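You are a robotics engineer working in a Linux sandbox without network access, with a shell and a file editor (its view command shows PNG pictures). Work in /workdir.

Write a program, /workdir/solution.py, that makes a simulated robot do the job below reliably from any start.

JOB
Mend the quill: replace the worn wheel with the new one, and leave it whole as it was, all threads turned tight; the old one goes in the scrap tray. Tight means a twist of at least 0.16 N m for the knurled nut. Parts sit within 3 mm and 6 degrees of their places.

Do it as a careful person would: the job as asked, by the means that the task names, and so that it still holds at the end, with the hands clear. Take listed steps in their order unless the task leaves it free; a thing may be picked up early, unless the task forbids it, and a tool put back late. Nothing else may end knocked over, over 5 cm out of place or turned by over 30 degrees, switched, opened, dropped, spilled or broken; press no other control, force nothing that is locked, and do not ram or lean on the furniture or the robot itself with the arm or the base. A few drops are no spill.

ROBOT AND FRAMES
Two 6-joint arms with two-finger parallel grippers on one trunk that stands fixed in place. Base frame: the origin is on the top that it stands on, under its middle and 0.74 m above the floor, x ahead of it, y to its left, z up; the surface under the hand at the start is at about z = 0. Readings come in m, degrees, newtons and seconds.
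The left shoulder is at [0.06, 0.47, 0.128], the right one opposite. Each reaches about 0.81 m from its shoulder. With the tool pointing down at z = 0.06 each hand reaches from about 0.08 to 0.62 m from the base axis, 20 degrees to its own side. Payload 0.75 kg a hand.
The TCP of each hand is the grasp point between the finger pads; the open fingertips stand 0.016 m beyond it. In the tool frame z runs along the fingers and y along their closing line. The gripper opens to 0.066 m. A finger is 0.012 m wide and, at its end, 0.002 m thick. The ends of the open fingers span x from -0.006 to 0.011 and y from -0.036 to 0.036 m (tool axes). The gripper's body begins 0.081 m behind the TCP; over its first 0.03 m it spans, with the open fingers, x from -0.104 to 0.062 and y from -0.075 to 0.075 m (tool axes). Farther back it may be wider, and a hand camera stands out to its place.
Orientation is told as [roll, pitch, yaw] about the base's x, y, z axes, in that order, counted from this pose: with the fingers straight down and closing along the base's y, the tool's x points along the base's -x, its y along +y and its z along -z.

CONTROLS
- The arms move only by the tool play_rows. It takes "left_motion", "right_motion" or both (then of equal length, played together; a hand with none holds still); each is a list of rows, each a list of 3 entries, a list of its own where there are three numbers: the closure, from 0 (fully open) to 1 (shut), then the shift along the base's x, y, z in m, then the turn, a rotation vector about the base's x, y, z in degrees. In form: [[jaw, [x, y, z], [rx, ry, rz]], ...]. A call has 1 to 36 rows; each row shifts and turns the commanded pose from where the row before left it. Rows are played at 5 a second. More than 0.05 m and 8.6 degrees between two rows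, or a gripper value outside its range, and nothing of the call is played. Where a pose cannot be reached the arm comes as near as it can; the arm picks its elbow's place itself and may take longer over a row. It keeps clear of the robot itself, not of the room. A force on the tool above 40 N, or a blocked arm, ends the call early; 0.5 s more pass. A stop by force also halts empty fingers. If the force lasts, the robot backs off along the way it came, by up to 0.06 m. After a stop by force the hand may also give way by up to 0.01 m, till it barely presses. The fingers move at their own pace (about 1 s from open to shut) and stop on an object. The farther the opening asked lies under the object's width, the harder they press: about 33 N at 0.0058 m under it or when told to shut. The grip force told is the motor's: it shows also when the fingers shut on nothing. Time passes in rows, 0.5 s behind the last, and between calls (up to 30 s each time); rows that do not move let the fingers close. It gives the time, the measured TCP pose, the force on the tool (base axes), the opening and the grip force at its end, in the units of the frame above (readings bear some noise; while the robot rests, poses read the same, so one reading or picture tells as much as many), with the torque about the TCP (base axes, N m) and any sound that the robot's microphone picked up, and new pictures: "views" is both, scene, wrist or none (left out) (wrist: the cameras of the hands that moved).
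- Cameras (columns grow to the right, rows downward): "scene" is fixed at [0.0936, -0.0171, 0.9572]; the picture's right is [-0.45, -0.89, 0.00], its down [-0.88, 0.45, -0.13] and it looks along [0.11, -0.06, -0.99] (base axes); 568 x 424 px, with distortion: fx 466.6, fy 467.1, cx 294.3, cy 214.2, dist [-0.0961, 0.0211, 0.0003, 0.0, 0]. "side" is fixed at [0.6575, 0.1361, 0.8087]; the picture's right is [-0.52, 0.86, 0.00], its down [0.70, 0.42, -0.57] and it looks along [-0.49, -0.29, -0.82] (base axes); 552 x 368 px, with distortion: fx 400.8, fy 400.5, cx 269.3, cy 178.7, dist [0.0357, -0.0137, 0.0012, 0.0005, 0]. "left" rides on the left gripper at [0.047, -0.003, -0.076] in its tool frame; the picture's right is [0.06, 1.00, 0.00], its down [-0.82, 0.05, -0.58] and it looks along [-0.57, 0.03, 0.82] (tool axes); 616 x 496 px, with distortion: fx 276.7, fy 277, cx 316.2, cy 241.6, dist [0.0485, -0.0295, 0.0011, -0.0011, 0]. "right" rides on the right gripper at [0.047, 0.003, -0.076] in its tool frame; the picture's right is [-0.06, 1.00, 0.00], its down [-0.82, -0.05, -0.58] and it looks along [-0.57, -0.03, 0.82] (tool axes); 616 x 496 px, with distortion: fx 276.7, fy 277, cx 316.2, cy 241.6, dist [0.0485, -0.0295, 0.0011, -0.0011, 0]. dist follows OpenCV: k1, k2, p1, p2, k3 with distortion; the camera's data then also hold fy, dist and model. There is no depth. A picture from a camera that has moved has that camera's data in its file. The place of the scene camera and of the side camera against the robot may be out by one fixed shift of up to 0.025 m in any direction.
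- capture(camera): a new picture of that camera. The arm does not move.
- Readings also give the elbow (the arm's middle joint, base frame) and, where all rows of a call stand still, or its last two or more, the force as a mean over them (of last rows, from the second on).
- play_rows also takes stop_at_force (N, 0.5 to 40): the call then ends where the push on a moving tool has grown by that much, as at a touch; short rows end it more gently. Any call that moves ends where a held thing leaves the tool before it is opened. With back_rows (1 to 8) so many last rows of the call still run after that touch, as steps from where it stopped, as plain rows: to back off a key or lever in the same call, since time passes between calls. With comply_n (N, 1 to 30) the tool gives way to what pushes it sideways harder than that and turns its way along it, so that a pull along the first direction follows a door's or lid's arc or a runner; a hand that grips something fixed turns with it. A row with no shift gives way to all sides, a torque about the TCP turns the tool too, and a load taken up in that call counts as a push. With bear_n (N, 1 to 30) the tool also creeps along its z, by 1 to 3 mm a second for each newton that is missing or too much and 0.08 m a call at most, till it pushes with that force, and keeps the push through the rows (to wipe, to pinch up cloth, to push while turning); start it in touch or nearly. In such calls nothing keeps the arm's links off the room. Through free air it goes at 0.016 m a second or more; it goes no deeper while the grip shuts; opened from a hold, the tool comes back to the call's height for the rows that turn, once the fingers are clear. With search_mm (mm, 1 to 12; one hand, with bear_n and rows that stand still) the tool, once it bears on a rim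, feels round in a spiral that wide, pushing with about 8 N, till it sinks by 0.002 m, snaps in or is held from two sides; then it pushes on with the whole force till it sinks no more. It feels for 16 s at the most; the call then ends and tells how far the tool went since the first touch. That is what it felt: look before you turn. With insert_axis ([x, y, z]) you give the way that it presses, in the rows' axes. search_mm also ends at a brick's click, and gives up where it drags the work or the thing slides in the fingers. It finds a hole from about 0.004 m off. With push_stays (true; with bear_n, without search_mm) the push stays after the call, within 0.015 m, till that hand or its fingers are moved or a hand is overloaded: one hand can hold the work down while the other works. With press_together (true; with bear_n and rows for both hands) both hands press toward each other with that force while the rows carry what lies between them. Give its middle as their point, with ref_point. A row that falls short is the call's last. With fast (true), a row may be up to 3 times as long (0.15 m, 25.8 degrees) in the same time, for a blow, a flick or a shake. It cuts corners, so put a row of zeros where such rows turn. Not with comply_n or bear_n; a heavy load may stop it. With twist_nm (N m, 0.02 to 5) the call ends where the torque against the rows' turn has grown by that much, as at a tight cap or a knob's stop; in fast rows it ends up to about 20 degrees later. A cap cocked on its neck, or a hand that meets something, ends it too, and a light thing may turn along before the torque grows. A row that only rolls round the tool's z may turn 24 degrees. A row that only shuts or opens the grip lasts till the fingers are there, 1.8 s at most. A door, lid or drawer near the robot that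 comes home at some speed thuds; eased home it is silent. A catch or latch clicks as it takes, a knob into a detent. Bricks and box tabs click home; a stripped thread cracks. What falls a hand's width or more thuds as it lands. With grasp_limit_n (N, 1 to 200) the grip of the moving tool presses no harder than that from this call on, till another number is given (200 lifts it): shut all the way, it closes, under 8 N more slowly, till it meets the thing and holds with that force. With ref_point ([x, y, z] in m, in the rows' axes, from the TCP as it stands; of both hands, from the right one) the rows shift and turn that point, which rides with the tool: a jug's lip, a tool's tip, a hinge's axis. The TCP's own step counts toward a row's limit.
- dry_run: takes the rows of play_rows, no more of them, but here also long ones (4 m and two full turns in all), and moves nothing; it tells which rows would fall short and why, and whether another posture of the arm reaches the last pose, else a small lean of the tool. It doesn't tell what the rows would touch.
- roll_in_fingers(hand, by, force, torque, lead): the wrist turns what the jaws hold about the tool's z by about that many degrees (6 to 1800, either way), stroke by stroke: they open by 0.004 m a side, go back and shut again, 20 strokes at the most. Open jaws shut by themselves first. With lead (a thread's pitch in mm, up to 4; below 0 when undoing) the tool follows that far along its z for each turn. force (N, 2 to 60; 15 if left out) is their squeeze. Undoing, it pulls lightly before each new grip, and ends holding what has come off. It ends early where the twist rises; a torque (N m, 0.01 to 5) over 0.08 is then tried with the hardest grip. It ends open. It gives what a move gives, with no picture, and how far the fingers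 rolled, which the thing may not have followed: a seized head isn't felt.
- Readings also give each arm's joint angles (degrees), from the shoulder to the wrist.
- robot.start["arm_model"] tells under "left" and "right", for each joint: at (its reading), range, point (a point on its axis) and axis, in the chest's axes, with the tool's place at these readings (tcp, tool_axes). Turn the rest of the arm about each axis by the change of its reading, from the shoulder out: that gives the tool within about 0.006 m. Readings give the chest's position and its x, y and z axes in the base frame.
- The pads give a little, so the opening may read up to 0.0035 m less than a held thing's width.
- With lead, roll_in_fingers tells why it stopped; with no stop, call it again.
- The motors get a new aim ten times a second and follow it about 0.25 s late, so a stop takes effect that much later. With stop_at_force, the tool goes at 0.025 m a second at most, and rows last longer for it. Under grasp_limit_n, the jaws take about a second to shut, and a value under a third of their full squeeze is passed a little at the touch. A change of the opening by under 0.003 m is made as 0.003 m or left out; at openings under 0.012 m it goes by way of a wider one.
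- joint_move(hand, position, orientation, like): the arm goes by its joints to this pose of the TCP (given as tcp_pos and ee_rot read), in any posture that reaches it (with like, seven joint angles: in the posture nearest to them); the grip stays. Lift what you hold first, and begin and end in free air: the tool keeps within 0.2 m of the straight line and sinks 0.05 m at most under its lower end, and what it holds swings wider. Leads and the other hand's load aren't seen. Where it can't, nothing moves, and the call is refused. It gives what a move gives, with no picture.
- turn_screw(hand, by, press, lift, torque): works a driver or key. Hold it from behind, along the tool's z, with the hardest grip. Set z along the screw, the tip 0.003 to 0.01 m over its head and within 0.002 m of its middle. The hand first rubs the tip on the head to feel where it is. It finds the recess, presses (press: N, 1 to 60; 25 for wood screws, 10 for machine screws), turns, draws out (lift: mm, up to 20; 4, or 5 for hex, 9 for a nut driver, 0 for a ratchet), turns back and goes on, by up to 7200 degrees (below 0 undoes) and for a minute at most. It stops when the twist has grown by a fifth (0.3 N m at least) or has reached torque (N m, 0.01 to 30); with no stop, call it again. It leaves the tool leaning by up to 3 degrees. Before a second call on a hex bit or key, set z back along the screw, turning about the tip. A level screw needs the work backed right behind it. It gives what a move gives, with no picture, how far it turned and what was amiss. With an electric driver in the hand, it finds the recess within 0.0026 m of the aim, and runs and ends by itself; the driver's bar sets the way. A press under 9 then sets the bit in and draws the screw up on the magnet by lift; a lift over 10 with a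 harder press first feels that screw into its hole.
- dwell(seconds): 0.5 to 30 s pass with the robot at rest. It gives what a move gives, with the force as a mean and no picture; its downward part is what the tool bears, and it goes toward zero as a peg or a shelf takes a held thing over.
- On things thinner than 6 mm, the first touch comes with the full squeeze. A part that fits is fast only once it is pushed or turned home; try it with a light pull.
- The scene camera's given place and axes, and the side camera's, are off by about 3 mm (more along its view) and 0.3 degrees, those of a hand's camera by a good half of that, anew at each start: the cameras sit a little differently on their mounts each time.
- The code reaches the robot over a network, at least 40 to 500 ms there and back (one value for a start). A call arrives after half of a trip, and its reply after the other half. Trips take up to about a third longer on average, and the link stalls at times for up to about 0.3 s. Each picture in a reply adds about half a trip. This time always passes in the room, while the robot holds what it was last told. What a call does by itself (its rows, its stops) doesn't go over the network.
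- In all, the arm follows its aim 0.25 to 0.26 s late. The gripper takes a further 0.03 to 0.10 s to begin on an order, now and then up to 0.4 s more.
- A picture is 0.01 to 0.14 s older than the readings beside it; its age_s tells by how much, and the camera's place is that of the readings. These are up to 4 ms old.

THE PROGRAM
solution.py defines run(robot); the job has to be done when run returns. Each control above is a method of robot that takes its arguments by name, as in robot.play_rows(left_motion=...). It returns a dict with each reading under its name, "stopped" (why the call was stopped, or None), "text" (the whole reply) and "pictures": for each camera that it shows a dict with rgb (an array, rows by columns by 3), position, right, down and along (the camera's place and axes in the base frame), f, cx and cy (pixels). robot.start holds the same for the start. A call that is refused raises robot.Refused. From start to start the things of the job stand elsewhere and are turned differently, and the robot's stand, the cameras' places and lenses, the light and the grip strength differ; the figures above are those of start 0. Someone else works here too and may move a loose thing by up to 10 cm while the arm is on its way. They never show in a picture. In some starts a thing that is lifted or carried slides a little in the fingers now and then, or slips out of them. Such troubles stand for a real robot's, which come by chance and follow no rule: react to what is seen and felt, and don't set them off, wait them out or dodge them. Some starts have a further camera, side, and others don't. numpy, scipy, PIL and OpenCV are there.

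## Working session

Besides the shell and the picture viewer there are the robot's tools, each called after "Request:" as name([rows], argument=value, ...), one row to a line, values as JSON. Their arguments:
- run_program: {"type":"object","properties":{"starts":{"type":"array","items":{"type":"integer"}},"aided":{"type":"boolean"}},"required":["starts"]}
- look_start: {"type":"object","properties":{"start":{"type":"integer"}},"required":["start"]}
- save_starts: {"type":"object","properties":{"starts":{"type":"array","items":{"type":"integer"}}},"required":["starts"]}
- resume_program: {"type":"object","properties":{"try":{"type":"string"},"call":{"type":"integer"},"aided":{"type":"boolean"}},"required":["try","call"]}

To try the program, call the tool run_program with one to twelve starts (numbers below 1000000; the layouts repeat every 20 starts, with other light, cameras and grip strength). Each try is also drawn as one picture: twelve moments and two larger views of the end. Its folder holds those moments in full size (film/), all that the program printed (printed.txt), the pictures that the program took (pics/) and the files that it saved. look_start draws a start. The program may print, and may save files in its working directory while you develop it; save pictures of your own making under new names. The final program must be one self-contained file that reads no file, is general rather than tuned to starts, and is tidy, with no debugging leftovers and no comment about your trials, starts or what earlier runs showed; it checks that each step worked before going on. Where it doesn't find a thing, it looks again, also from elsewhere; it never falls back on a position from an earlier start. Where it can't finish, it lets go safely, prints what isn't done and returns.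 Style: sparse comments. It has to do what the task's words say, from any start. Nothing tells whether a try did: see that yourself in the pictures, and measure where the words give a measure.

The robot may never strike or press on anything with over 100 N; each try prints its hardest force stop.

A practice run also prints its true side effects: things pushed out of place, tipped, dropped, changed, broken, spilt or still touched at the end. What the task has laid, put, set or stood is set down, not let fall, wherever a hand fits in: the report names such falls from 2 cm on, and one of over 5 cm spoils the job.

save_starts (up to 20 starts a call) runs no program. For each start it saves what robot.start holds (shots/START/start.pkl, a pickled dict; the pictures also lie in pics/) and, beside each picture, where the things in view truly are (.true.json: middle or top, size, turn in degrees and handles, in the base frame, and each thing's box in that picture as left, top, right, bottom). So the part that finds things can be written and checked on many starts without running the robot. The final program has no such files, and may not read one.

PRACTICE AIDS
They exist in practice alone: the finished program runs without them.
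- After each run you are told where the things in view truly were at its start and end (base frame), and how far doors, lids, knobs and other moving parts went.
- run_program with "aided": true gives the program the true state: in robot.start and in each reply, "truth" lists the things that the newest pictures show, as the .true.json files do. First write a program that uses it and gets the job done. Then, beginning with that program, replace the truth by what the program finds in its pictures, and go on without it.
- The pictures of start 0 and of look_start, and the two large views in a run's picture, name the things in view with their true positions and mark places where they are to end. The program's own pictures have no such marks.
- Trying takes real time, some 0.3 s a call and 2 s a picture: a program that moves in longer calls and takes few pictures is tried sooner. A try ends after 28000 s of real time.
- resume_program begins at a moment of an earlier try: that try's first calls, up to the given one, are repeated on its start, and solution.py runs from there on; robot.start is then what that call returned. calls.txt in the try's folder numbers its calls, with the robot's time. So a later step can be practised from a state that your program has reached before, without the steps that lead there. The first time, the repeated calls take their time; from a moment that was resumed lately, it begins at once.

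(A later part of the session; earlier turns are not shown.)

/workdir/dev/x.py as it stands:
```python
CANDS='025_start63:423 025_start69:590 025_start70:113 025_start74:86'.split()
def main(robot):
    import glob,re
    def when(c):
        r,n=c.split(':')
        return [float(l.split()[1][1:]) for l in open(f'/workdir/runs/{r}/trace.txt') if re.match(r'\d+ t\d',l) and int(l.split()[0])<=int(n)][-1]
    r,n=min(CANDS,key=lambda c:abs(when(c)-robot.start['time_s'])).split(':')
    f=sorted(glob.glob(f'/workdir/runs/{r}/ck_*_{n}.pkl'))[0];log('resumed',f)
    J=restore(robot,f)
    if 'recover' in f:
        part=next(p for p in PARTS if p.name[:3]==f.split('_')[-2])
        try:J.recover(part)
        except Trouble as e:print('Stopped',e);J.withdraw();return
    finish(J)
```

```bash
cd /workdir; wc -l dev/src/*.py; cat dev/build.sh dev/rs.sh
```

```text
   76 dev/src/a_base.py
  226 dev/src/b_view.py
   52 dev/src/c_quill.py
  177 dev/src/d_parts.py
  261 dev/src/e_arm.py
  216 dev/src/f_bench.py
  561 dev/src/g_job.py
 1569 total
#!/bin/bash
cd /workdir/dev; cat src/*.py $1 > ../solution.py
#!/bin/bash
# rs.sh RUN:CALL ... : build a program that resumes whichever of these checkpoints it is started at
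cd /workdir/dev; cat > x.py <<F
CANDS='$*'.split()
def main(robot):
    import glob,re
    def when(c):
        r,n=c.split(':')
        return [float(l.split()[1][1:]) for l in open(f'/workdir/runs/{r}/trace.txt') if re.match(r'\d+ t\d',l) and int(l.split()[0])<=int(n)][-1]
    r,n=min(CANDS,key=lambda c:abs(when(c)-robot.start['time_s'])).split(':')
    f=sorted(glob.glob(f'/workdir/runs/{r}/ck_*_{n}.pkl'))[0];log('resumed',f)
    J=restore(robot,f)
    if 'recover' in f:
        part=next(p for p in PARTS if p.name[:3]==f.split('_')[-2])
        try:J.recover(part)
        except Trouble as e:print('Stopped',e);J.withdraw();return
    finish(J)
F
./build.sh "tracer.py x.py"
```

```bash
cd /workdir; cat dev/src/a_base.py dev/src/b_view.py dev/src/c_quill.py
```

```text
"""Replace the worn wheel of the grinding quill.

Each arm's joints are calibrated against the quill's base plate with the hand camera. The arm nearer
to the quill strips and rebuilds it; the arm nearer to the scrap tray takes the worn wheel there.
"""
import itertools
from functools import cached_property

import cv2
import numpy as np
from numpy.linalg import inv, norm
from scipy.ndimage import map_coordinates
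from scipy.spatial import KDTree
from scipy.spatial.transform import Rotation

UP = np.array([0.0, 0.0, 1.0])
DOWNWARD = np.diag([-1.0, 1.0, -1.0])
DEG = np.pi / 180
BENCH_MIDDLE, BENCH_HALF = np.array([0.32, 0.0]), np.array([0.26, 0.5])


class Trouble(Exception):
    """The job cannot be finished."""


class Setback(Exception):
    """A step did not work and has to be tried again."""


def frame(rotation=np.eye(3), place=(0, 0, 0)):
    pose = np.eye(4)
    pose[:3, :3], pose[:3, 3] = rotation, place
    return pose


def spin(vector):
    return Rotation.from_rotvec(vector).as_matrix()


def apply(pose, points):
    return np.asarray(points) @ pose[:3, :3].T + pose[:3, 3]


def nudged(pose, step):
    """The pose shifted by step[:3] and turned about its own origin by step[3:]."""
    return frame(spin(step[3:]) @ pose[:3, :3], pose[:3, 3] + step[:3])


def raised(pose, height):
    return frame(pose[:3, :3], pose[:3, 3] + UP * height)


def gap(start, end):
    """The step that nudges start into end."""
    return np.r_[end[:3, 3] - start[:3, 3], Rotation.from_matrix(end[:3, :3] @ start[:3, :3].T).as_rotvec()]


def hand_pose(xy, z, yaw, lean=0.0):
    """Fingers down, or leaning out toward the heading yaw, in which the hand camera looks."""
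    return frame(spin(UP * yaw) @ spin([0, -lean, 0]) @ DOWNWARD, [xy[0], xy[1], z])


def along(axis, place):
    """A pose whose z runs along this axis."""
    side = np.cross(axis, np.eye(3)[np.abs(axis).argmin()])
    side /= norm(side)
    return frame(np.c_[np.cross(side, axis), side, axis], place)


def heading(angle):
    return np.array([np.cos(angle), np.sin(angle)])


def bearing(vector):
    return np.arctan2(vector[1], vector[0])


# ---------------------------------------------------------------- pictures

class View:
    """A picture with its lens and its camera's pose."""

    def __init__(self, picture, gains=1.0):
        self.rgb = np.float32(np.asarray(picture["rgb"]) * gains)
        self.focal = np.array([picture["f"], picture.get("fy", picture["f"])])
        self.centre = np.array([picture["cx"], picture["cy"]])
        self.dist = np.array(picture.get("dist", np.zeros(5)), float)
        axes = np.array([picture["right"], picture["down"], picture["along"]], float).T
        self.pose = frame(Rotation.from_matrix(axes).as_matrix(), picture["position"])
        self.channels = {}

    def project(self, points):
        local = apply(inv(self.pose), points)
        flat = np.clip(local[..., :2] / np.maximum(local[..., 2:], 1e-3), -1.3, 1.3)
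        x, y = flat[..., 0], flat[..., 1]
        k1, k2, p1, p2, k3 = self.dist
        r = x * x + y * y
        gain = 1 + r * (k1 + r * (k2 + r * k3))
        bent = [x * gain + 2 * p1 * x * y + p2 * (r + 2 * x * x), y * gain + p1 * (r + 2 * y * y) + 2 * p2 * x * y]
        return np.stack(bent, -1) * self.focal + self.centre

    def inside(self, pixels, margin=2):
        return ((pixels >= margin) & (pixels <= np.array(self.rgb.shape[1::-1]) - 1 - margin)).all(-1)

    def channel(self, name):
        if name not in self.channels:
            self.channels[name] = np.ascontiguousarray(CHANNELS[name](*np.moveaxis(self.rgb, 2, 0)), np.float32)
        return self.channels[name]

    def tints(self):
        """Lightness, blueness and redness on a log scale, so that light and colour cast only shift them."""
        r, g, b = np.moveaxis(np.log(self.rgb + 12), 2, 0)
        return np.dstack([(r + g + b) / 3, b - (r + g) / 2, r - g])

    def balance(self):
        """The gains that give the bench's top, the commonest middling colour where it lies, its plain look."""
        grid = grid_about(BENCH_MIDDLE, BENCH_HALF * 0.8, 0.012)
        tints, shown = self.plan(cv2.blur(self.tints(), (5, 5)), grid, 0)
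        alike = (np.abs(tints[shown][:, None] - tints[shown]) < [0.3, 0.08, 0.05]).all(2)
        likely = np.exp(-0.5 * norm((tints[shown] - WOOD) / [0.45, 0.3, 0.3], axis=1) ** 2)
        return WOOD_RGB / np.median(self.plan(self.rgb, grid, 0)[0][shown][alike[(alike.sum(1) * likely).argmax()]], 0)

    @cached_property
    def shades(self):
        """The tints against those of the bench's top."""
        tints = self.tints()[::4, ::4].reshape(-1, 3)
        wood = np.median(np.vstack([tints[(np.abs(tints - WOOD) < [0.7, 0.2, 0.12]).all(1)], WOOD]), 0)
        return np.float32(cv2.GaussianBlur(self.tints(), (0, 0), 0.9) - wood)

    def shades_at(self, pixels):
        spots = np.float32(pixels).reshape(len(pixels), -1, 2)
        return cv2.remap(self.shades, spots, None, cv2.INTER_LINEAR, borderMode=cv2.BORDER_REPLICATE).reshape(*pixels.shape[:-1], 3)

    def sharpness(self, pixels, tangents, reach):
        """How much of an edge runs through these pixels, times the tangents' lengths; below zero where there is none."""
        lengths = norm(tangents, axis=-1) + 1e-6
        across = tangents[..., ::-1] * [1, -1] / lengths[..., None] * reach
        return (np.tanh(contrast(self.shades_at(pixels + across), self.shades_at(pixels - across)) / 0.45) - 0.35) * lengths

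    def plan(self, image, grid, z):
        """The image as it would lie on the level z, and which cells it covers."""
        pixels = self.project(np.dstack([grid, np.full(grid.shape[:2], z)])).astype(np.float32)
        return cv2.remap(image, pixels, None, cv2.INTER_LINEAR, borderMode=cv2.BORDER_REPLICATE), self.inside(pixels, 0)


WOOD, WOOD_RGB = np.array([4.55, -0.42, 0.22]), np.array([110, 86, 60])
CHANNELS = {
    "light": lambda r, g, b: (r + g + b) / 3,
    "dark": lambda r, g, b: -np.minimum(r, 110),
    "gold": lambda r, g, b: np.maximum((r + g) / 2 - 1.8 * b, -40),
    "cool": lambda r, g, b: b - r,
    "warmth": lambda r, g, b: (r - b) / (r + g + b + 30),
}


def contrast(shades, others):
    return norm((shades - others) * [1, 1.5, 1.5], axis=-1)


def likeness(shades, tint):
    return np.exp(-0.5 * (((shades - tint) / [1, 0.2, 0.15]) ** 2).sum(-1))


def disc(size):
    return cv2.getStructuringElement(cv2.MORPH_ELLIPSE, (size, size))


def grid_about(centre, half, step):
    half = np.broadcast_to(half, 2)
    xs, ys = (np.arange(-round(h / step), round(h / step) + 1) * step + c for c, h in zip(centre, half))
    return np.stack(np.meshgrid(xs, ys, indexing="ij"), -1)


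class Edges:
    """Points on a model's edges; the named channel falls from the left of the tangent to its right."""

    def __init__(self, points, tangents, channel, weight=1.0):
        self.points, self.tangents = np.array(points), np.array(tangents)
        self.channel = np.broadcast_to(channel, len(self.points))
        self.weight = np.broadcast_to(weight, len(self.points))

    def __add__(self, other):
        return Edges(*(np.concatenate([getattr(self, key), getattr(other, key)])
                       for key in ("points", "tangents", "channel", "weight")))

    def __getitem__(self, keep):
        return Edges(self.points[keep], self.tangents[keep], self.channel[keep], self.weight[keep])


def polyline(corners, count, channel, weight=1.0):
    corners = np.array(corners, float)
    sides = np.diff(corners, axis=0)
    shares = (np.arange(count) + 1.0) / (count + 1)
    points = corners[:-1, None] + sides[:, None] * shares[:, None]
    return Edges(points.reshape(-1, 3), np.repeat(sides / norm(sides, axis=1)[:, None], count, 0), channel, weight)


def rectangle(x0, x1, half, z, count, channel, weight=1.0):
    return polyline([(x0, -half, z), (x1, -half, z), (x1, half, z), (x0, half, z), (x0, -half, z)], count, channel, weight)


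def circle(radius, z, channel, weight=1.0, count=36, hole=False):
    angles = np.arange(count) * 2 * np.pi / count
    cos, sin = np.cos(angles), np.sin(angles)
    return Edges(np.c_[radius * cos, radius * sin, np.full(count, z)],
                 np.c_[-sin, cos, np.zeros(count)] * (-1 if hole else 1), channel, weight)


def edge_normals(view, edges, pose):
    pixels = view.project(apply(pose, edges.points))
    along = view.project(apply(pose, edges.points + edges.tangents * 1e-4)) - pixels
    along /= norm(along, axis=1)[:, None] + 1e-12
    return pixels, along[:, ::-1] * [-1, 1]


def nearest_edges(view, edges, pixels, normals, reach):
    """How far along its normal each point finds its steepest edge, and how steep that is."""
    steps = np.arange(-reach - 1.5, reach + 1.51, 0.25)
    across = normals[:, None, None, ::-1] * [1, -1] * np.array([-0.8, 0, 0.8])[:, None]
    spots = pixels[:, None, None] + normals[:, None, None] * steps[:, None, None] + across
    values = np.zeros(spots.shape[:2])
    for name in set(edges.channel):
        some = edges.channel == name
        values[some] = map_coordinates(view.channel(name), [spots[some, ..., 1], spots[some, ..., 0]],
                                       order=1, mode="nearest").mean(2)
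    fall, steps = values[:, :-8] - values[:, 8:], steps[4:-4]
    best = fall[:, 2:-2].argmax(1) + 2
    before, peak, after = (fall[np.arange(len(fall)), best + k] for k in (-2, 0, 2))
    offsets = steps[best] + np.clip(0.25 * (before - after) / np.minimum(before - 2 * peak + after, -1e-6), -0.5, 0.5)
    return offsets, np.where((peak >= before) & (peak >= after), peak, 0)


def fit_edges(view, edges, pose, sigma, reaches, pivot=None):
    """Move a model onto its edges in the view, within the uncertainty sigma of a step about the pivot.

    Gives the new pose, the share of the edges that was found, and the step's information matrix.
    """
    pivot = frame(place=pose[:3, 3] if pivot is None else pivot)
    prior = np.diag(1 / np.maximum(sigma, 1e-7) ** 2)
    step, share, information = np.zeros(6), 0.0, np.zeros((6, 6))

    def moved(by):
        return nudged(pivot, by) @ inv(pivot) @ pose

    for reach in reaches:
        pixels, normals = edge_normals(view, edges, moved(step))
        offsets, steepness = nearest_edges(view, edges, pixels, normals, reach)
        shown = view.inside(pixels)
        trust = shown * edges.weight * np.clip((steepness - 4) / 10, 0, 1)
        slopes = np.stack([((view.project(apply(moved(step + e), edges.points)) - pixels) * normals).sum(1) / 1e-5
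                           for e in np.eye(6) * 1e-5], 1)
        change = np.zeros(6)
        for scale in np.geomspace(reach, max(0.4, reach / 5), 6):
            weights = trust / (1 + ((offsets - slopes @ change) / scale) ** 2) ** 2 / 0.4 ** 2
            information = slopes.T @ (slopes * weights[:, None])
            change = np.linalg.solve(information + prior, slopes.T @ (weights * offsets) - prior @ step)
        step = step + change
        found = (trust > 0.3 * edges.weight) & (np.abs(offsets - slopes @ change) < 0.9)
        share = (found * edges.weight).sum() / max((shown * edges.weight).sum(), 0.4 * edges.weight.sum(), 1e-9)
    return moved(step), share, information


def search_edges(view, edges_at, pose, sigma, steps):
    """Fit a model from the best of these steps from a guess; gives its pose and the share of its edges found."""
    edges = edges_at(pose)
    poses = np.tile(pose, (len(steps), 1, 1))
    poses[:, :3, :3], poses[:, :3, 3] = spin(steps[:, 3:]) @ pose[:3, :3], pose[:3, 3] + steps[:, :3]
    pixels = view.project(edges.points @ poses[:, :3, :3].transpose(0, 2, 1) + poses[:, None, :3, 3])
    normals = edge_normals(view, edges, pose)[1]
    image = cv2.GaussianBlur(view.channel(edges.channel[0]), (0, 0), 1)
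    before, after = (map_coordinates(image, (pixels + side * normals).T[::-1], order=1, mode="nearest") for side in (-1, 1))
    scores, fits = np.clip(before - after, -20, 20).sum(0), []
    while len(fits) < 4 and not (fits and fits[-1][1] > 0.75):
        best = scores.argmax()
        fits.append(fit_edges(view, edges_at(poses[best]), poses[best], sigma, [2.5, 2, 1.5])[:2])
        scores[np.abs(pixels - pixels[best]).max((1, 2)) < 4] = -np.inf
    return max(fits, key=lambda fit: fit[1])


def offsets_grid(*ranges):
    return np.stack(np.meshgrid(*ranges), -1).reshape(-1, len(ranges))


def behind(eye, points, pose, solids):
    """Which points are hidden from the eye by upright cylinders (radius, foot, top) at this pose."""
    eye, points = apply(inv(pose), eye), apply(inv(pose), points)
    hidden = np.zeros(len(points), bool)
    for radius, foot, top in solids:
        for z in np.linspace(foot, top, 7):
            share = (z - eye[2]) / (points[:, 2] - eye[2])
            hidden |= (norm(eye[:2] + (points[:, :2] - eye[:2]) * share[:, None], axis=1) < radius) & (points[:, 2] < z - 0.001)
    return hidden


def peaks(score, count, spacing):
    score, found = score.copy(), []
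    for _ in range(count):
        i, j = np.unravel_index(score.argmax(), score.shape)
        found.append((i, j))
        score[max(0, i - spacing):i + spacing + 1, max(0, j - spacing):j + spacing + 1] = -np.inf
    return found


# ---------------------------------------------------------------- the quill

PLATE_TOP, SHOULDER_TOP, STUD_TOP = 0.008, 0.117, 0.1325
PLATE_HALF, BOLT_AT = np.array([0.05, 0.065]), np.array([0.04, 0.055])
LABEL = (-0.0477, -0.0361, 0.0309)
BODY = [(0.032, 0.008, 0.016), (0.027, 0.016, 0.048), (0.019, 0.048, 0.076), (0.011, 0.076, 0.118)]


def plate_edges():
    edges = rectangle(*LABEL, PLATE_TOP, 7, "light")
    edges += rectangle(-PLATE_HALF[0], *PLATE_HALF, PLATE_TOP, 10, "cool", 0.1)
    for signs in itertools.product((-1, 1), repeat=2):
        corners = [(*(BOLT_AT * signs + 0.0079 * heading(k * np.pi / 3)), 0.0126) for k in range(7)]
        edges += polyline(corners, 3, "light")
    return edges


PLATE = plate_edges()


def find_plate(view, centre, half, yaws, scales=(1.0,), count=1):
    """The likeliest places of the base plate as (score, xy, yaw), best first."""
    step = 0.002
    grid = grid_about(centre, np.add(half, 0.1), step)
    light, shown = view.plan(np.sqrt(view.channel("light")), grid, PLATE_TOP)
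    warmth, _ = view.plan(cv2.GaussianBlur(view.channel("warmth"), (0, 0), 1), grid, PLATE_TOP)
    light, warmth = (np.where(shown, image, image[shown].mean() if shown.any() else 0) for image in (light, warmth))
    spots = light - cv2.blur(light, (13, 13))
    cells = grid_about((0, 0), 0.1, step)
    scores, choices = [], list(itertools.product(yaws, scales))
    for yaw, scale in choices:
        local = cells @ spin(UP * yaw)[:2, :2] / scale
        beyond = (np.abs(local) - PLATE_HALF).max(2)
        bolts = norm(np.abs(local) - BOLT_AT, axis=2) < 0.007
        label = (local[..., 0] > LABEL[0]) & (local[..., 0] < LABEL[1]) & (np.abs(local[..., 1]) < LABEL[2])
        drawn = np.float32(0.6 * (beyond > 0) + bolts + 0.7 * label)
        used = (beyond < 0.014) & (norm(local, axis=2) > 0.034)
        scores.append(correlation(warmth, beyond > 0, used) + correlation(spots, drawn - cv2.blur(drawn, (13, 13)), used))
    scores, middle = np.array(scores), grid[50:-50, 50:-50]
    best = scores.max(0)
    return [(best[cell], middle[cell], choices[scores[(slice(None), *cell)].argmax()][0]) for cell in peaks(best, count, 25)]


def correlation(image, template, used):
    """The normalised correlation of the template's used cells at each place of the image."""
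    image, mask = np.float32(image - image.mean()), np.float32(used)
    template = np.float32((template - template[used].mean()) * used)
    total, squares = (cv2.matchTemplate(layer, mask, cv2.TM_CCORR) for layer in (image, image * image))
    spread = np.maximum(squares - total ** 2 / mask.sum(), 0) + 0.02 * image.var() * mask.sum() + 1e-9
    return cv2.matchTemplate(image, template, cv2.TM_CCORR) / np.sqrt(spread * (template ** 2).sum())
```

```bash
cd /workdir; cat dev/src/d_parts.py dev/src/e_arm.py
```

```text
# ---------------------------------------------------------------- the loose parts

class Part:
    """A round part. Its pose, or lie, is at the middle of its top, with z along its axis.

    profile runs (radius, z) from the top's hole round to the foot's; zones are rings (inner, outer, tints against
    the bench's); walls are cylinders (radius, top, foot, is a hole) whose outline shows in the channel;
    bite is how far below its top the fingertips take it.
    """

    def __init__(self, name, profile, seat, bite, zones, channel, walls=(), marks=None, either_way=False):
        self.name, self.profile, self.seat, self.bite = name, np.array(profile), seat, bite
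        self.zones, self.channel, self.walls, self.marks, self.either_way = zones, channel, walls, marks, either_way
        self.radius, self.height = self.profile[:, 0].max(), -self.profile[:, 1].min()
        self.waist = self.profile[self.profile[:, 0] == self.radius, 1].mean()

    def middle(self, lie):
        return apply(lie, [0, 0, -self.height / 2])

    def foot(self, lie):
        """The height of the part's lowest point."""
        return lie[2, 3] + (self.profile @ [-norm(lie[:2, 2]), lie[2, 2]]).min()

    def edges(self, eye):
        """What shows of the part from a point in its own frame."""
        found = [] if self.marks is None else [self.marks]
        for radius, top, foot, hole in self.walls:
            for z, facing in ((top, hole), (foot, not hole)):
                if z is not None:
                    rim = circle(radius, z, self.channel, count=48, hole=hole)
                    keep = (rim.points[:, :2] @ eye[:2] > radius ** 2) == facing
                    if hole:
                        other = foot if z == top else top
                        if other is not None:
                            through = eye + (rim.points - eye) * (other - eye[2]) / (z - eye[2])
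                            keep &= norm(through[:, :2], axis=1) < radius - 0.0005
                    found.append(rim[keep])
        return sum(found[1:], found[0])

    def spot(self, view, centre, half, in_tray=False, count=1):
        """The likeliest places of the part by its colours as (score, xy), best first."""
        step, rim = 0.001, self.radius + 0.014
        cells = grid_about((0, 0), rim, step)
        grid = grid_about(centre, np.add(half, rim), step)
        tints, shown = view.plan(view.tints(), grid, TRAY_FLOOR * in_tray + self.height)
        radii = norm(cells, axis=2)
        used, drawn = (radii > self.radius + 0.004) & (radii < rim), np.tile(TRAY_TINTS * in_tray, (*radii.shape, 1))
        for inner, outer, tint in self.zones:
            ring = (radii >= inner) & (radii < outer)
            drawn[ring], used = tint, used | ring
        mask, agreement, spread = np.float32(used), 0, 0
        for k, gain in enumerate((1, 2, 4)):
            image = np.float32((tints[..., k] - tints[..., k].mean()) * gain)
            template = np.float32((drawn[..., k] - drawn[used, k].mean()) * used * gain)
            total, squares = (cv2.matchTemplate(layer, mask, cv2.TM_CCORR) for layer in (image, image * image))
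            agreement = agreement + 2 * cv2.matchTemplate(image, template, cv2.TM_CCORR)
            spread = spread + squares - total ** 2 / mask.sum() + (template ** 2).sum()
        score = agreement / spread * (cv2.matchTemplate(np.float32(shown), mask, cv2.TM_CCORR) > 0.8 * mask.sum())
        edge = len(cells) // 2
        return [(score[i, j], grid[i + edge, j + edge]) for i, j in peaks(score, count, 20)]

    def shows(self, view, top):
        """Whether the part's face has its colour where its top would be."""
        inner, outer, tint = self.zones[1]
        grid = grid_about(top[:2], outer, 0.001)
        radii = norm(grid - top[:2], axis=2)
        face = wood_and_red(view, grid, top[2])[0][(radii > inner) & (radii < outer)]
        return np.median(norm((face - tint) * [1, 3, 4], axis=1)) < 0.6

    def fit(self, view, pose, sigma, steps):
        return search_edges(view, lambda pose: self.edges(apply(inv(pose), view.pose[:3, 3])), pose, sigma, steps)

    def agreement(self, view, middles, axes, reach):
        """How well the part, with each of these middles and axes, explains the colours and edges of a view."""
        distances = norm(view.pose[:3, 3] - middles, axis=1)
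        sights = (view.pose[:3, 3] - middles) / distances[:, None]
        sides = np.cross(axes, sights + 1e-6)
        sides /= norm(sides, axis=1)[:, None]
        spokes = heading(np.arange(20) * np.pi / 10).T @ np.stack([sides, np.cross(sides, axes)], 1)
        radii, levels = (self.profile + [0, self.height / 2]).T[:, :, None, None]
        pixels = view.project(middles[:, None, None] + radii * spokes[:, None] + levels * axes[:, None, None])
        out, up = np.diff(self.profile, axis=0).T[:, :, None]
        facing = out * (sights * axes).sum(1)[:, None, None] - up * (spokes * sights[:, None]).sum(2)[:, None]
        areas = np.maximum(facing, 0) * (radii[1:, 0] + radii[:-1, 0])
        tints = np.array([self.zones[1][2]] + [self.zones[-1][2]] * (len(out) - 1))[:, None]
        within = (likeness(view.shades_at((pixels[:, 1:] + pixels[:, :-1]) / 2), tints) * areas).sum((1, 2)) / areas.sum((1, 2))
        rays, every = heading(np.arange(16) * np.pi / 8), pixels.reshape(len(pixels), -1, 2)
        outline = np.take_along_axis(every, (every @ rays).argmax(1)[..., None], 1)
        around = likeness(view.shades_at(outline + rays.T * (reach + 2)), tints[-1]).mean(1)
        faces = np.pad(facing > 0, ((0, 0), (1, 1), (0, 0)))
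        hollow = np.pad(out[:-1] * up[1:] > up[:-1] * out[1:], ((1, 1), (0, 0)))
        shown = np.where(hollow, faces[:, 1:] & faces[:, :-1], faces[:, 1:] | faces[:, :-1])
        rims = (view.sharpness(pixels, np.roll(pixels, 1, 2) - np.roll(pixels, -1, 2), reach) * shown).sum((1, 2)) / 2
        top, foot = pixels[:, radii.argmax(), ::10], pixels[:, radii.argmax() + 1, ::10]
        flanks = sum(view.sharpness(top + (foot - top) * share, (foot - top) / 3, reach).sum(1) for share in (0.2, 0.5, 0.8))
        return 1.5 * within - 1.2 * around + (rims + flanks) * distances / (2 * np.pi * self.radius * view.focal[0])

    def lie(self, views, guess, spread, known=False):
        """How the part lies near a guess, and how well that agrees with the views; known keeps about the guess's tilt."""
        chance, count, kept = np.random.default_rng(0), 2000, 100
        axes = guess[:3, 2] * known + chance.normal(size=(count, 3)) * (0.02 if known else 1)
        if not known:
            axes[::3, :2] *= 0.02
            axes[1::3, 2] *= 0.02
        middles = self.middle(guess) + chance.uniform(-spread, spread, (count, 3))
        for scale in np.geomspace(1, 0.06, 12):
            axes /= norm(axes, axis=1)[:, None]
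            resting = self.radius * norm(axes[:, :2], axis=1) + self.height / 2 * np.abs(axes[:, 2])
            if known:
                scores = -((middles[:, 2] - self.middle(guess)[2]) / 0.008) ** 2 - norm(axes - guess[:3, 2], axis=1) ** 2 * 8
            else:
                middles[:, 2] = np.clip(middles[:, 2], resting - 0.001, resting + 0.014)
                scores = 0.12 * np.exp(-(axes[:, 2] * norm(axes[:, :2], axis=1) / 0.07) ** 2)
            scores += np.mean([self.agreement(view, middles, axes, 1 + 3 * scale) for view in views], 0)
            best, fresh = np.tile(np.argsort(-scores)[:kept], count // kept), (np.arange(count) >= kept)[:, None]
            middles = middles[best] + chance.normal(size=(count, 3)) * 0.003 * scale * fresh
            axes = axes[best] + chance.normal(size=(count, 3)) * (0.05 if known else 0.25) * scale * fresh
            axes[kept::7] *= 1 if known else -1
        axis = axes[0] * (-1 if self.either_way and axes[0, 2] < 0 and not known else 1)
        return along(axis, middles[0] + axis * self.height / 2), scores.max()


BLOTTER = circle(0.0215, 0, "light") + circle(0.0223, 0, "light", hole=True) + circle(0.0109, 0, "light", 0.5, 24, True)
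WHEEL = [(0.0105, 0), (0.0225, 0), (0.028, 0), (0.028, -0.032), (0.0105, -0.032)]
NEW = Part("new wheel", WHEEL, 0.076, 0.018,
           [(0, 0.009, (-1.2, 0.24, 0)), (0.012, 0.021, (0.75, 0.29, -0.19)), (0.024, 0.028, (0.5, 0.25, 0))],
           "light", marks=BLOTTER)
WORN = Part("worn wheel", WHEEL, 0.076, 0.018,
            [(0, 0.009, (-1.2, 0.34, -0.16)), (0.012, 0.021, (0.32, 0.23, -0.15)), (0.024, 0.028, (0.15, 0.3, -0.15))],
            "light", marks=BLOTTER, either_way=True)
FLANGE = Part("flange", [(0.0105, 0), (0.02, 0), (0.02, -0.01), (0.0105, -0.01)], 0.108, 0.0062,
              [(0, 0.008, (-0.6, 0.12, -0.05)), (0.012, 0.019, (-0.74, 0.36, -0.17))],
              "dark", [(0.0203, -0.0005, -0.0095, False), (0.0105, -0.0005, -0.0095, True)], either_way=True)
NUT = Part("nut", [(0.0066, 0), (0.016, 0), (0.016, -0.0105), (0.0125, -0.0105), (0.0125, -0.015), (0.0066, -0.015)],
           0.118, 0.0085, [(0, 0.005, (-1.3, 0.1, -0.05)), (0.008, 0.015, (-0.35, -0.47, 0))],
           "gold", [(0.0164, -0.0005, -0.0105, False), (0.0066, 0, None, True)])

PARTS = [NEW, WORN, FLANGE, NUT]
TRAY_HALF, TRAY_FLOOR, TRAY_RIM = np.array([0.075, 0.06]), 0.004, 0.026
TRAY_TINTS = np.array([-0.35, -0.12, 0.66])


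def boss_is_up(views, lie):
    """Whether the face that the nut turns up has the step of its boss."""
    axis = lie[:3, 2] * np.sign(lie[2, 2])
    face = along(axis, NUT.middle(lie) + 0.005 * axis)
    spokes = apply(face, np.stack([circle(radius, 0, "").points for radius in np.linspace(0.009, 0.0145, 12)]))
    lights = np.log([map_coordinates(view.channel("light") + 12, view.project(spokes).T[::-1], order=1, mode="nearest")
                     for view in views])
    return np.median((lights[..., :-3] - lights[..., 3:]).max(2)) > 0.09


def wood_and_red(view, grid, z):
    """The tints on the level z against the bench's, which cells show the bench, and which the scrap tray."""
    tints, shown = view.plan(view.shades, grid, z)
    return tints, shown & (np.abs(tints) < [0.7, 0.17, 0.11]).all(2), shown & (tints[..., 2] > 0.33)


def find_tray(view, centre, half, pull=0.0):
    """The tray's pose and the share of it that shows; whatever is neither wood nor red may hide it.

    pull draws the result toward the centre where the view leaves it open.
    """
    step = 0.002
    grid, cells = grid_about(centre, np.add(half, 0.1), step), grid_about((0, 0), 0.1, step)
    _, wood, red = wood_and_red(view, grid, TRAY_RIM * 0.6)
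    wood = cv2.morphologyEx(np.float32(wood), cv2.MORPH_OPEN, np.ones((7, 7)))
    shares, yaws, grid = [], np.arange(0, 180, 4) * DEG, grid[50:-50, 50:-50]
    for yaw in yaws:
        inside = (np.abs(cells @ spin(UP * yaw)[:2, :2]) < TRAY_HALF).all(2)
        shares.append(cv2.matchTemplate(red - wood, np.float32(inside), cv2.TM_CCORR) / inside.sum())
    score = np.max(shares, 0) - pull * norm(grid - centre, axis=2)
    xy = grid[score >= score.max() - 0.005].mean(0)
    return frame(spin(UP * yaws[np.max(shares, (1, 2)).argmax()]), [*xy, 0]), np.max(shares)


# ---------------------------------------------------------------- the arms

JOINTS, BORNE = [0, 1, 3, 4, 5, 6], 16
SLACK = np.array([0.2, 1.0, 0.45, 0.12, 0.2, 0.2]) * DEG
JITTER = np.array([0.07, 0.15, 0.12, 0.06, 0.08, 0.08]) * DEG
OFFSET_SIGMA = np.r_[[3 * DEG] * 6, 0.015, 0.015, 0.004]
DRIFT_SIGMA = np.r_[[0.001] * 3, [0.15 * DEG] * 3]
NOISE_SIGMA = np.r_[[0.0002] * 3, [0.04 * DEG] * 3]
FINGER = np.array([[0.0132, 0.0408, 0], [0.0102, 0.033, 0.0161], [-0.0002, 0.033, 0.0161], [-0.0049, 0.033, -0.0117]])
FULL_OPENING, TIP, WRIST, REACH, CRUISE = 0.066, 0.016, 0.2, 0.588, 0.18


class Arm:
    """One arm. Poses are true ones: the readings corrected by what the hand camera has seen of the quill."""

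    def __init__(self, robot, side):
        self.robot, self.side = robot, side
        model = robot.start["arm_model"][side]
        chest = np.array(robot.start["chest position"])
        self.axes = [np.divide(model["axis"][j], norm(model["axis"][j])) for j in JOINTS]
        self.pivots = np.array(model["point"])[JOINTS] + chest
        self.rest = np.array(model["at"])[JOINTS] * DEG
        self.limits = np.array(model["range"])[JOINTS] * DEG
        self.tool = frame(Rotation.from_matrix(np.transpose(model["tool_axes"])).as_matrix(), model["tcp"] + chest)
        self.offsets, self.sightings, self.drift = np.zeros(9), [], []
        self.lag, self.unspent, self.jaw, self.aimed = np.zeros(6), np.zeros(6), 0.0, -UP
        self.held, self.grasp, self.width = None, None, 0.0
        self.note(robot.start)
        view = View(robot.start["pictures"][side])
        self.gains, self.mount, self.mount_share = view.balance(), inv(self.read) @ view.pose, 0.6
        self.find_fingers(view)

    def note(self, reply):
        def value(name):
            return np.array(reply[f"{self.side}_{name}"], float)

        self.joints = value("joint angles")[JOINTS] * DEG
        self.read = frame(Rotation.from_euler("xyz", value("ee_rot"), degrees=True).as_matrix() @ DOWNWARD, value("tcp_pos"))
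        self.opening, self.force, self.torque = float(value("opening")), value("force"), value("wrist_torque")
        self.reply = reply

    def chain(self, joints):
        """The tool's pose and Jacobian at these joint angles."""
        carried, axes, pivots = np.eye(4), [], []
        for axis, pivot, angle in zip(self.axes, self.pivots, joints - self.rest):
            axes.append(carried[:3, :3] @ axis)
            pivots.append(apply(carried, pivot))
            turn = cv2.Rodrigues(axis * angle)[0]
            carried = carried @ frame(turn, pivot - turn @ pivot)
        pose = carried @ self.tool
        return pose, np.c_[np.cross(axes, pose[:3, 3] - np.array(pivots)), axes].T

    def modelled(self, joints, read):
        pose = self.chain(joints + self.offsets[:6])[0] @ inv(self.chain(joints)[0]) @ read
        pose[:3, 3] += self.offsets[6:]
        return pose

    @staticmethod
    def kinship(a, b):
        step = gap(a, b)
        return np.exp(-0.5 * (norm(step[:3]) / 0.07) ** 2 - 0.5 * (norm(step[3:]) / 0.8) ** 2)

    @property
    def pose(self):
        drift = sum((self.kinship(self.read, read) * share for read, share in self.drift), np.zeros(6))
        return nudged(self.modelled(self.joints, self.read), drift)

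    def learn(self, seen, information):
        """Take in a sighting of the tool's true pose: fit the joints' offsets, and what is left as a local drift."""
        self.sightings.append((self.joints, self.read, seen, inv(information + np.eye(6)) + np.diag(NOISE_SIGMA ** 2)))
        reads = [sighting[1] for sighting in self.sightings]
        spread = np.kron([[self.kinship(a, b) for a in reads] for b in reads], np.diag(DRIFT_SIGMA ** 2))
        for k, sighting in enumerate(self.sightings):
            spread[6 * k:6 * k + 6, 6 * k:6 * k + 6] += sighting[3]
        weights, prior = inv(spread), np.diag(OFFSET_SIGMA ** -2)

        def misses():
            return np.concatenate([gap(self.modelled(joints, read), true) for joints, read, true, _ in self.sightings])

        for _ in range(3):
            slopes = np.vstack([np.c_[self.chain(s[0] + self.offsets[:6])[1], np.eye(6, 3)] for s in self.sightings])
            self.offsets = self.offsets + np.linalg.solve(slopes.T @ weights @ slopes + prior,
                                                          slopes.T @ weights @ misses() - prior @ self.offsets)
        self.drift = list(zip(reads, (weights @ misses()).reshape(-1, 6) * DRIFT_SIGMA ** 2))

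    def solve(self, target, joints):
        """Joint angles near the given ones for a true pose, and by how much they miss it."""
        goal = self.chain(self.joints + self.offsets[:6])[0]
        goal = nudged(goal, gap(self.pose, target))
        scale = np.r_[1, 1, 1, 0.2, 0.2, 0.2]
        for _ in range(25):
            pose, jacobian = self.chain(joints + self.offsets[:6])
            miss, jacobian = gap(pose, goal) * scale, jacobian * scale[:, None]
            if norm(miss) < 2e-5:
                break
            change = np.linalg.solve(jacobian.T @ jacobian + 1e-5 * np.eye(6), jacobian.T @ miss)
            joints = np.clip(joints + change / max(1, np.abs(change).max() / 0.3), *(self.limits + [4 * DEG, -4 * DEG]).T)
        return joints, norm(miss)

    def reaches(self, xy, z, yaw, lean):
        """Whether the arm gets to this pose, and up from it to where it travels."""
        joints, facing = self.rest, self.facing(xy)
        if self.span(hand_pose(xy, CRUISE, yaw, lean)) > REACH:
            return False
        for share, height in ((0, z), (0.5, z), (1, z), (1, CRUISE)):
            joints, miss = self.solve(hand_pose(xy, height, facing + (yaw - facing) * share, lean * share), joints)
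            if share == 1 and miss > 0.001:
                return False
        return True

    @property
    def lean(self):
        """The hand's lean at which the held part is upright."""
        return np.arctan2(-self.grasp[0, 2], -self.grasp[2, 2]) * (abs(self.grasp[1, 2]) < 0.7)

    def facing(self, xy):
        return bearing(xy[:2] - self.pivots[1, :2] - self.offsets[6:8])

    def span(self, pose):
        """How far the wrist is from the shoulder."""
        return norm(pose[:3, 3] - WRIST * pose[:3, 2] - self.pivots[1] - self.offsets[6:])

    def posture(self, pose):
        """A pose as x, y, z, yaw and lean, the yaw within half a turn of the arm's own heading."""
        facing = self.facing(pose[:3, 3])
        yaw = facing + (bearing(pose[:3, 1]) - np.pi / 2 - facing + np.pi) % (2 * np.pi) - np.pi
        return np.r_[pose[:3, 3], yaw, np.arcsin(pose[:2, 2] @ heading(yaw))]

    def call(self, name, **arguments):
        self.note(getattr(self.robot, name)(**arguments))
        if self.held and self.opening < self.width - 0.005:
            part, self.held = self.held, None
            raise Setback(f"the {part.name} slipped out of the fingers")
        return self.reply

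    def send(self, steps, **options):
        """Play steps of the commanded pose, and keep track of the axis that the wrist rolls about."""
        for first in range(0, len(steps), 36):
            some = steps[first:first + 36]
            rows = [[self.jaw, step[:3].tolist(), (step[3:] / DEG).tolist()] for step in some]
            if self.call("play_rows", **{f"{self.side}_motion": rows}, **options)["stopped"]:
                if "torque" not in self.reply["stopped"]:
                    self.lag, self.aimed = np.zeros(6), self.read[:3, 2]
                return False
            for step in some:
                self.aimed = spin(step[3:]) @ self.aimed
        return True

    def play(self, aims, rest=0, **options):
        """Lead the motors' aim through these joint angles."""
        poses = [self.chain(aim)[0] for aim in [self.joints + self.lag, *aims]]
        steps = []
        for step in map(gap, poses, poses[1:]):
            parts = int(max(norm(step[:3]) / 0.049, norm(step[3:]) / (8.4 * DEG))) + 1
            steps += [step / parts] * parts
        if not self.send(steps + [np.zeros(6)] * rest, **options):
            return False
        self.lag = np.clip(aims[-1] - self.joints, -SLACK, SLACK)
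        self.unspent = aims[-1] - self.joints - self.lag
        return True

    def relax(self):
        self.play([self.joints])

    @property
    def twist(self):
        """The last joint's angle, counter-clockwise from above."""
        return self.joints[5] * np.sign(self.chain(self.joints)[1][5, 5])

    def roll_to(self, twist, pace=23 * DEG, rise=0.0, **options):
        """Turn the last joint alone."""
        angle = twist - self.twist
        count = int(abs(angle) / pace) + 1
        return self.send([np.r_[UP * rise, -self.aimed * angle] / count] * count, **options)

    def move(self, *targets, pace=0.03, **options):
        """Go straight from pose to pose, with each joint's aim ahead by what its friction holds back."""
        joints, lag, aims = self.joints, self.lag, []
        for start, target in zip((self.pose, *targets), targets):
            step = gap(start, target)
            count = int(max(norm(step[:3]) / pace, norm(step[3:]) / (8 * DEG))) + 1
            for share in np.arange(1, count + 1) / count:
                after = self.solve(nudged(start, step * share), joints)[0]
                urge = np.minimum(np.abs(after - joints) * count / (0.3 * DEG), 1)
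                joints, lag = after, lag + (np.sign(after - joints) * SLACK - lag) * urge
                aims.append(joints + lag)
        far = np.abs(joints - self.joints).max() > 5 * DEG
        arrived = self.play(aims, **options)
        if arrived and far:
            self.lag = lag
        return arrived

    def lower(self, target, step=0.003, stay=False):
        """Go down to a pose in short steps, or until something bears the tool; gives what is left of the way.

        The push that has built up by then is taken back, unless it is to stay.
        """
        left, strain, refused = self.pose[2, 3] - target[2, 3], np.zeros(6), 0.0
        for _ in range(int(left / step) + 8):
            if left < 0.0007 or refused > max(0.006, 1.5 * step):
                break
            wanted = min(step, left)
            if not self.move(raised(self.pose, -wanted) if refused else raised(target, left - wanted), pace=0.003):
                return self.pose[2, 3] - target[2, 3]
            sunk = left - (self.pose[2, 3] - target[2, 3])
            left -= sunk
            refused, strain = (refused + wanted - sunk, strain + self.unspent) if sunk < wanted / 3 else (0.0, self.unspent)
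            if self.force[2] > BORNE:
                refused = np.inf
        if refused:
            self.lag = self.lag + strain
            if not stay:
                self.relax()
        return left

    def settle(self, target, across=0.0005, along=0.001, tilt=0.4 * DEG, tries=8):
        """Work the tool onto a nearby pose, each time with the few joints that bring it nearest."""
        allowed = np.r_[across, across, along, tilt, tilt, 3 * tilt]
        for _ in range(tries):
            miss = gap(self.pose, target) / allowed
            if max(norm(miss[:2]), abs(miss[2]), norm(miss[3:5]), abs(miss[5])) < 1:
                return True
            jacobian = self.chain(self.joints + self.offsets[:6])[1] / allowed[:, None]
            options = []
            for used in map(np.array, itertools.product((False, True), repeat=6)):
                if used.any():
                    change, some = np.zeros(6), jacobian[:, used]
                    change[used] = np.linalg.solve(some.T @ some + np.eye(used.sum()) / (2 * DEG) ** 2, some.T @ miss)
                    options.append((norm(miss - jacobian @ change) ** 2 + ((some * JITTER[used]) ** 2).sum() * 0.5, change))
            change = min(options, key=lambda option: option[0])[1]
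            if not self.play([self.joints + change + np.sign(change) * SLACK], rest=1):
                break
            if self.force[2] > BORNE:
                self.lag = self.lag + self.unspent
                break
        return False

    def grip(self, width, **options):
        self.jaw = float(np.clip(1 - width / FULL_OPENING, 0, 1))
        self.call("play_rows", **{f"{self.side}_motion": [[self.jaw, [0, 0, 0], [0, 0, 0]]] * 2}, **options)
        return self.opening

    def look(self):
        """A picture from the hand camera at its true place."""
        reply = self.call("play_rows", **{f"{self.side}_motion": [[self.jaw, [0, 0, 0], [0, 0, 0]]]}, views="wrist")
        view = View(reply["pictures"][self.side], self.gains)
        view.pose = self.pose @ self.mount
        return view

    def find_fingers(self, view):
        """Correct the camera's place on the hand by the outline of the open fingers, until that is well known."""
        if self.mount_share < 0.9 and self.opening > FULL_OPENING - 0.0005:
            tool, view.pose = view.pose @ inv(self.mount), self.mount
            edges = polyline(FINGER[::-1] * [1, -1, 1], 8, "dark") + polyline(FINGER, 8, "dark")
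            steps = offsets_grid(*[np.arange(-6, 7) * 0.001] * 3, [0], [0], [0])
            found, share = search_edges(view, lambda _: edges, np.eye(4), np.r_[[0.003] * 3, 0, 0, 0], steps)
            if share > self.mount_share:
                self.mount, self.mount_share = inv(found) @ self.mount, share
            view.pose = tool @ self.mount
```

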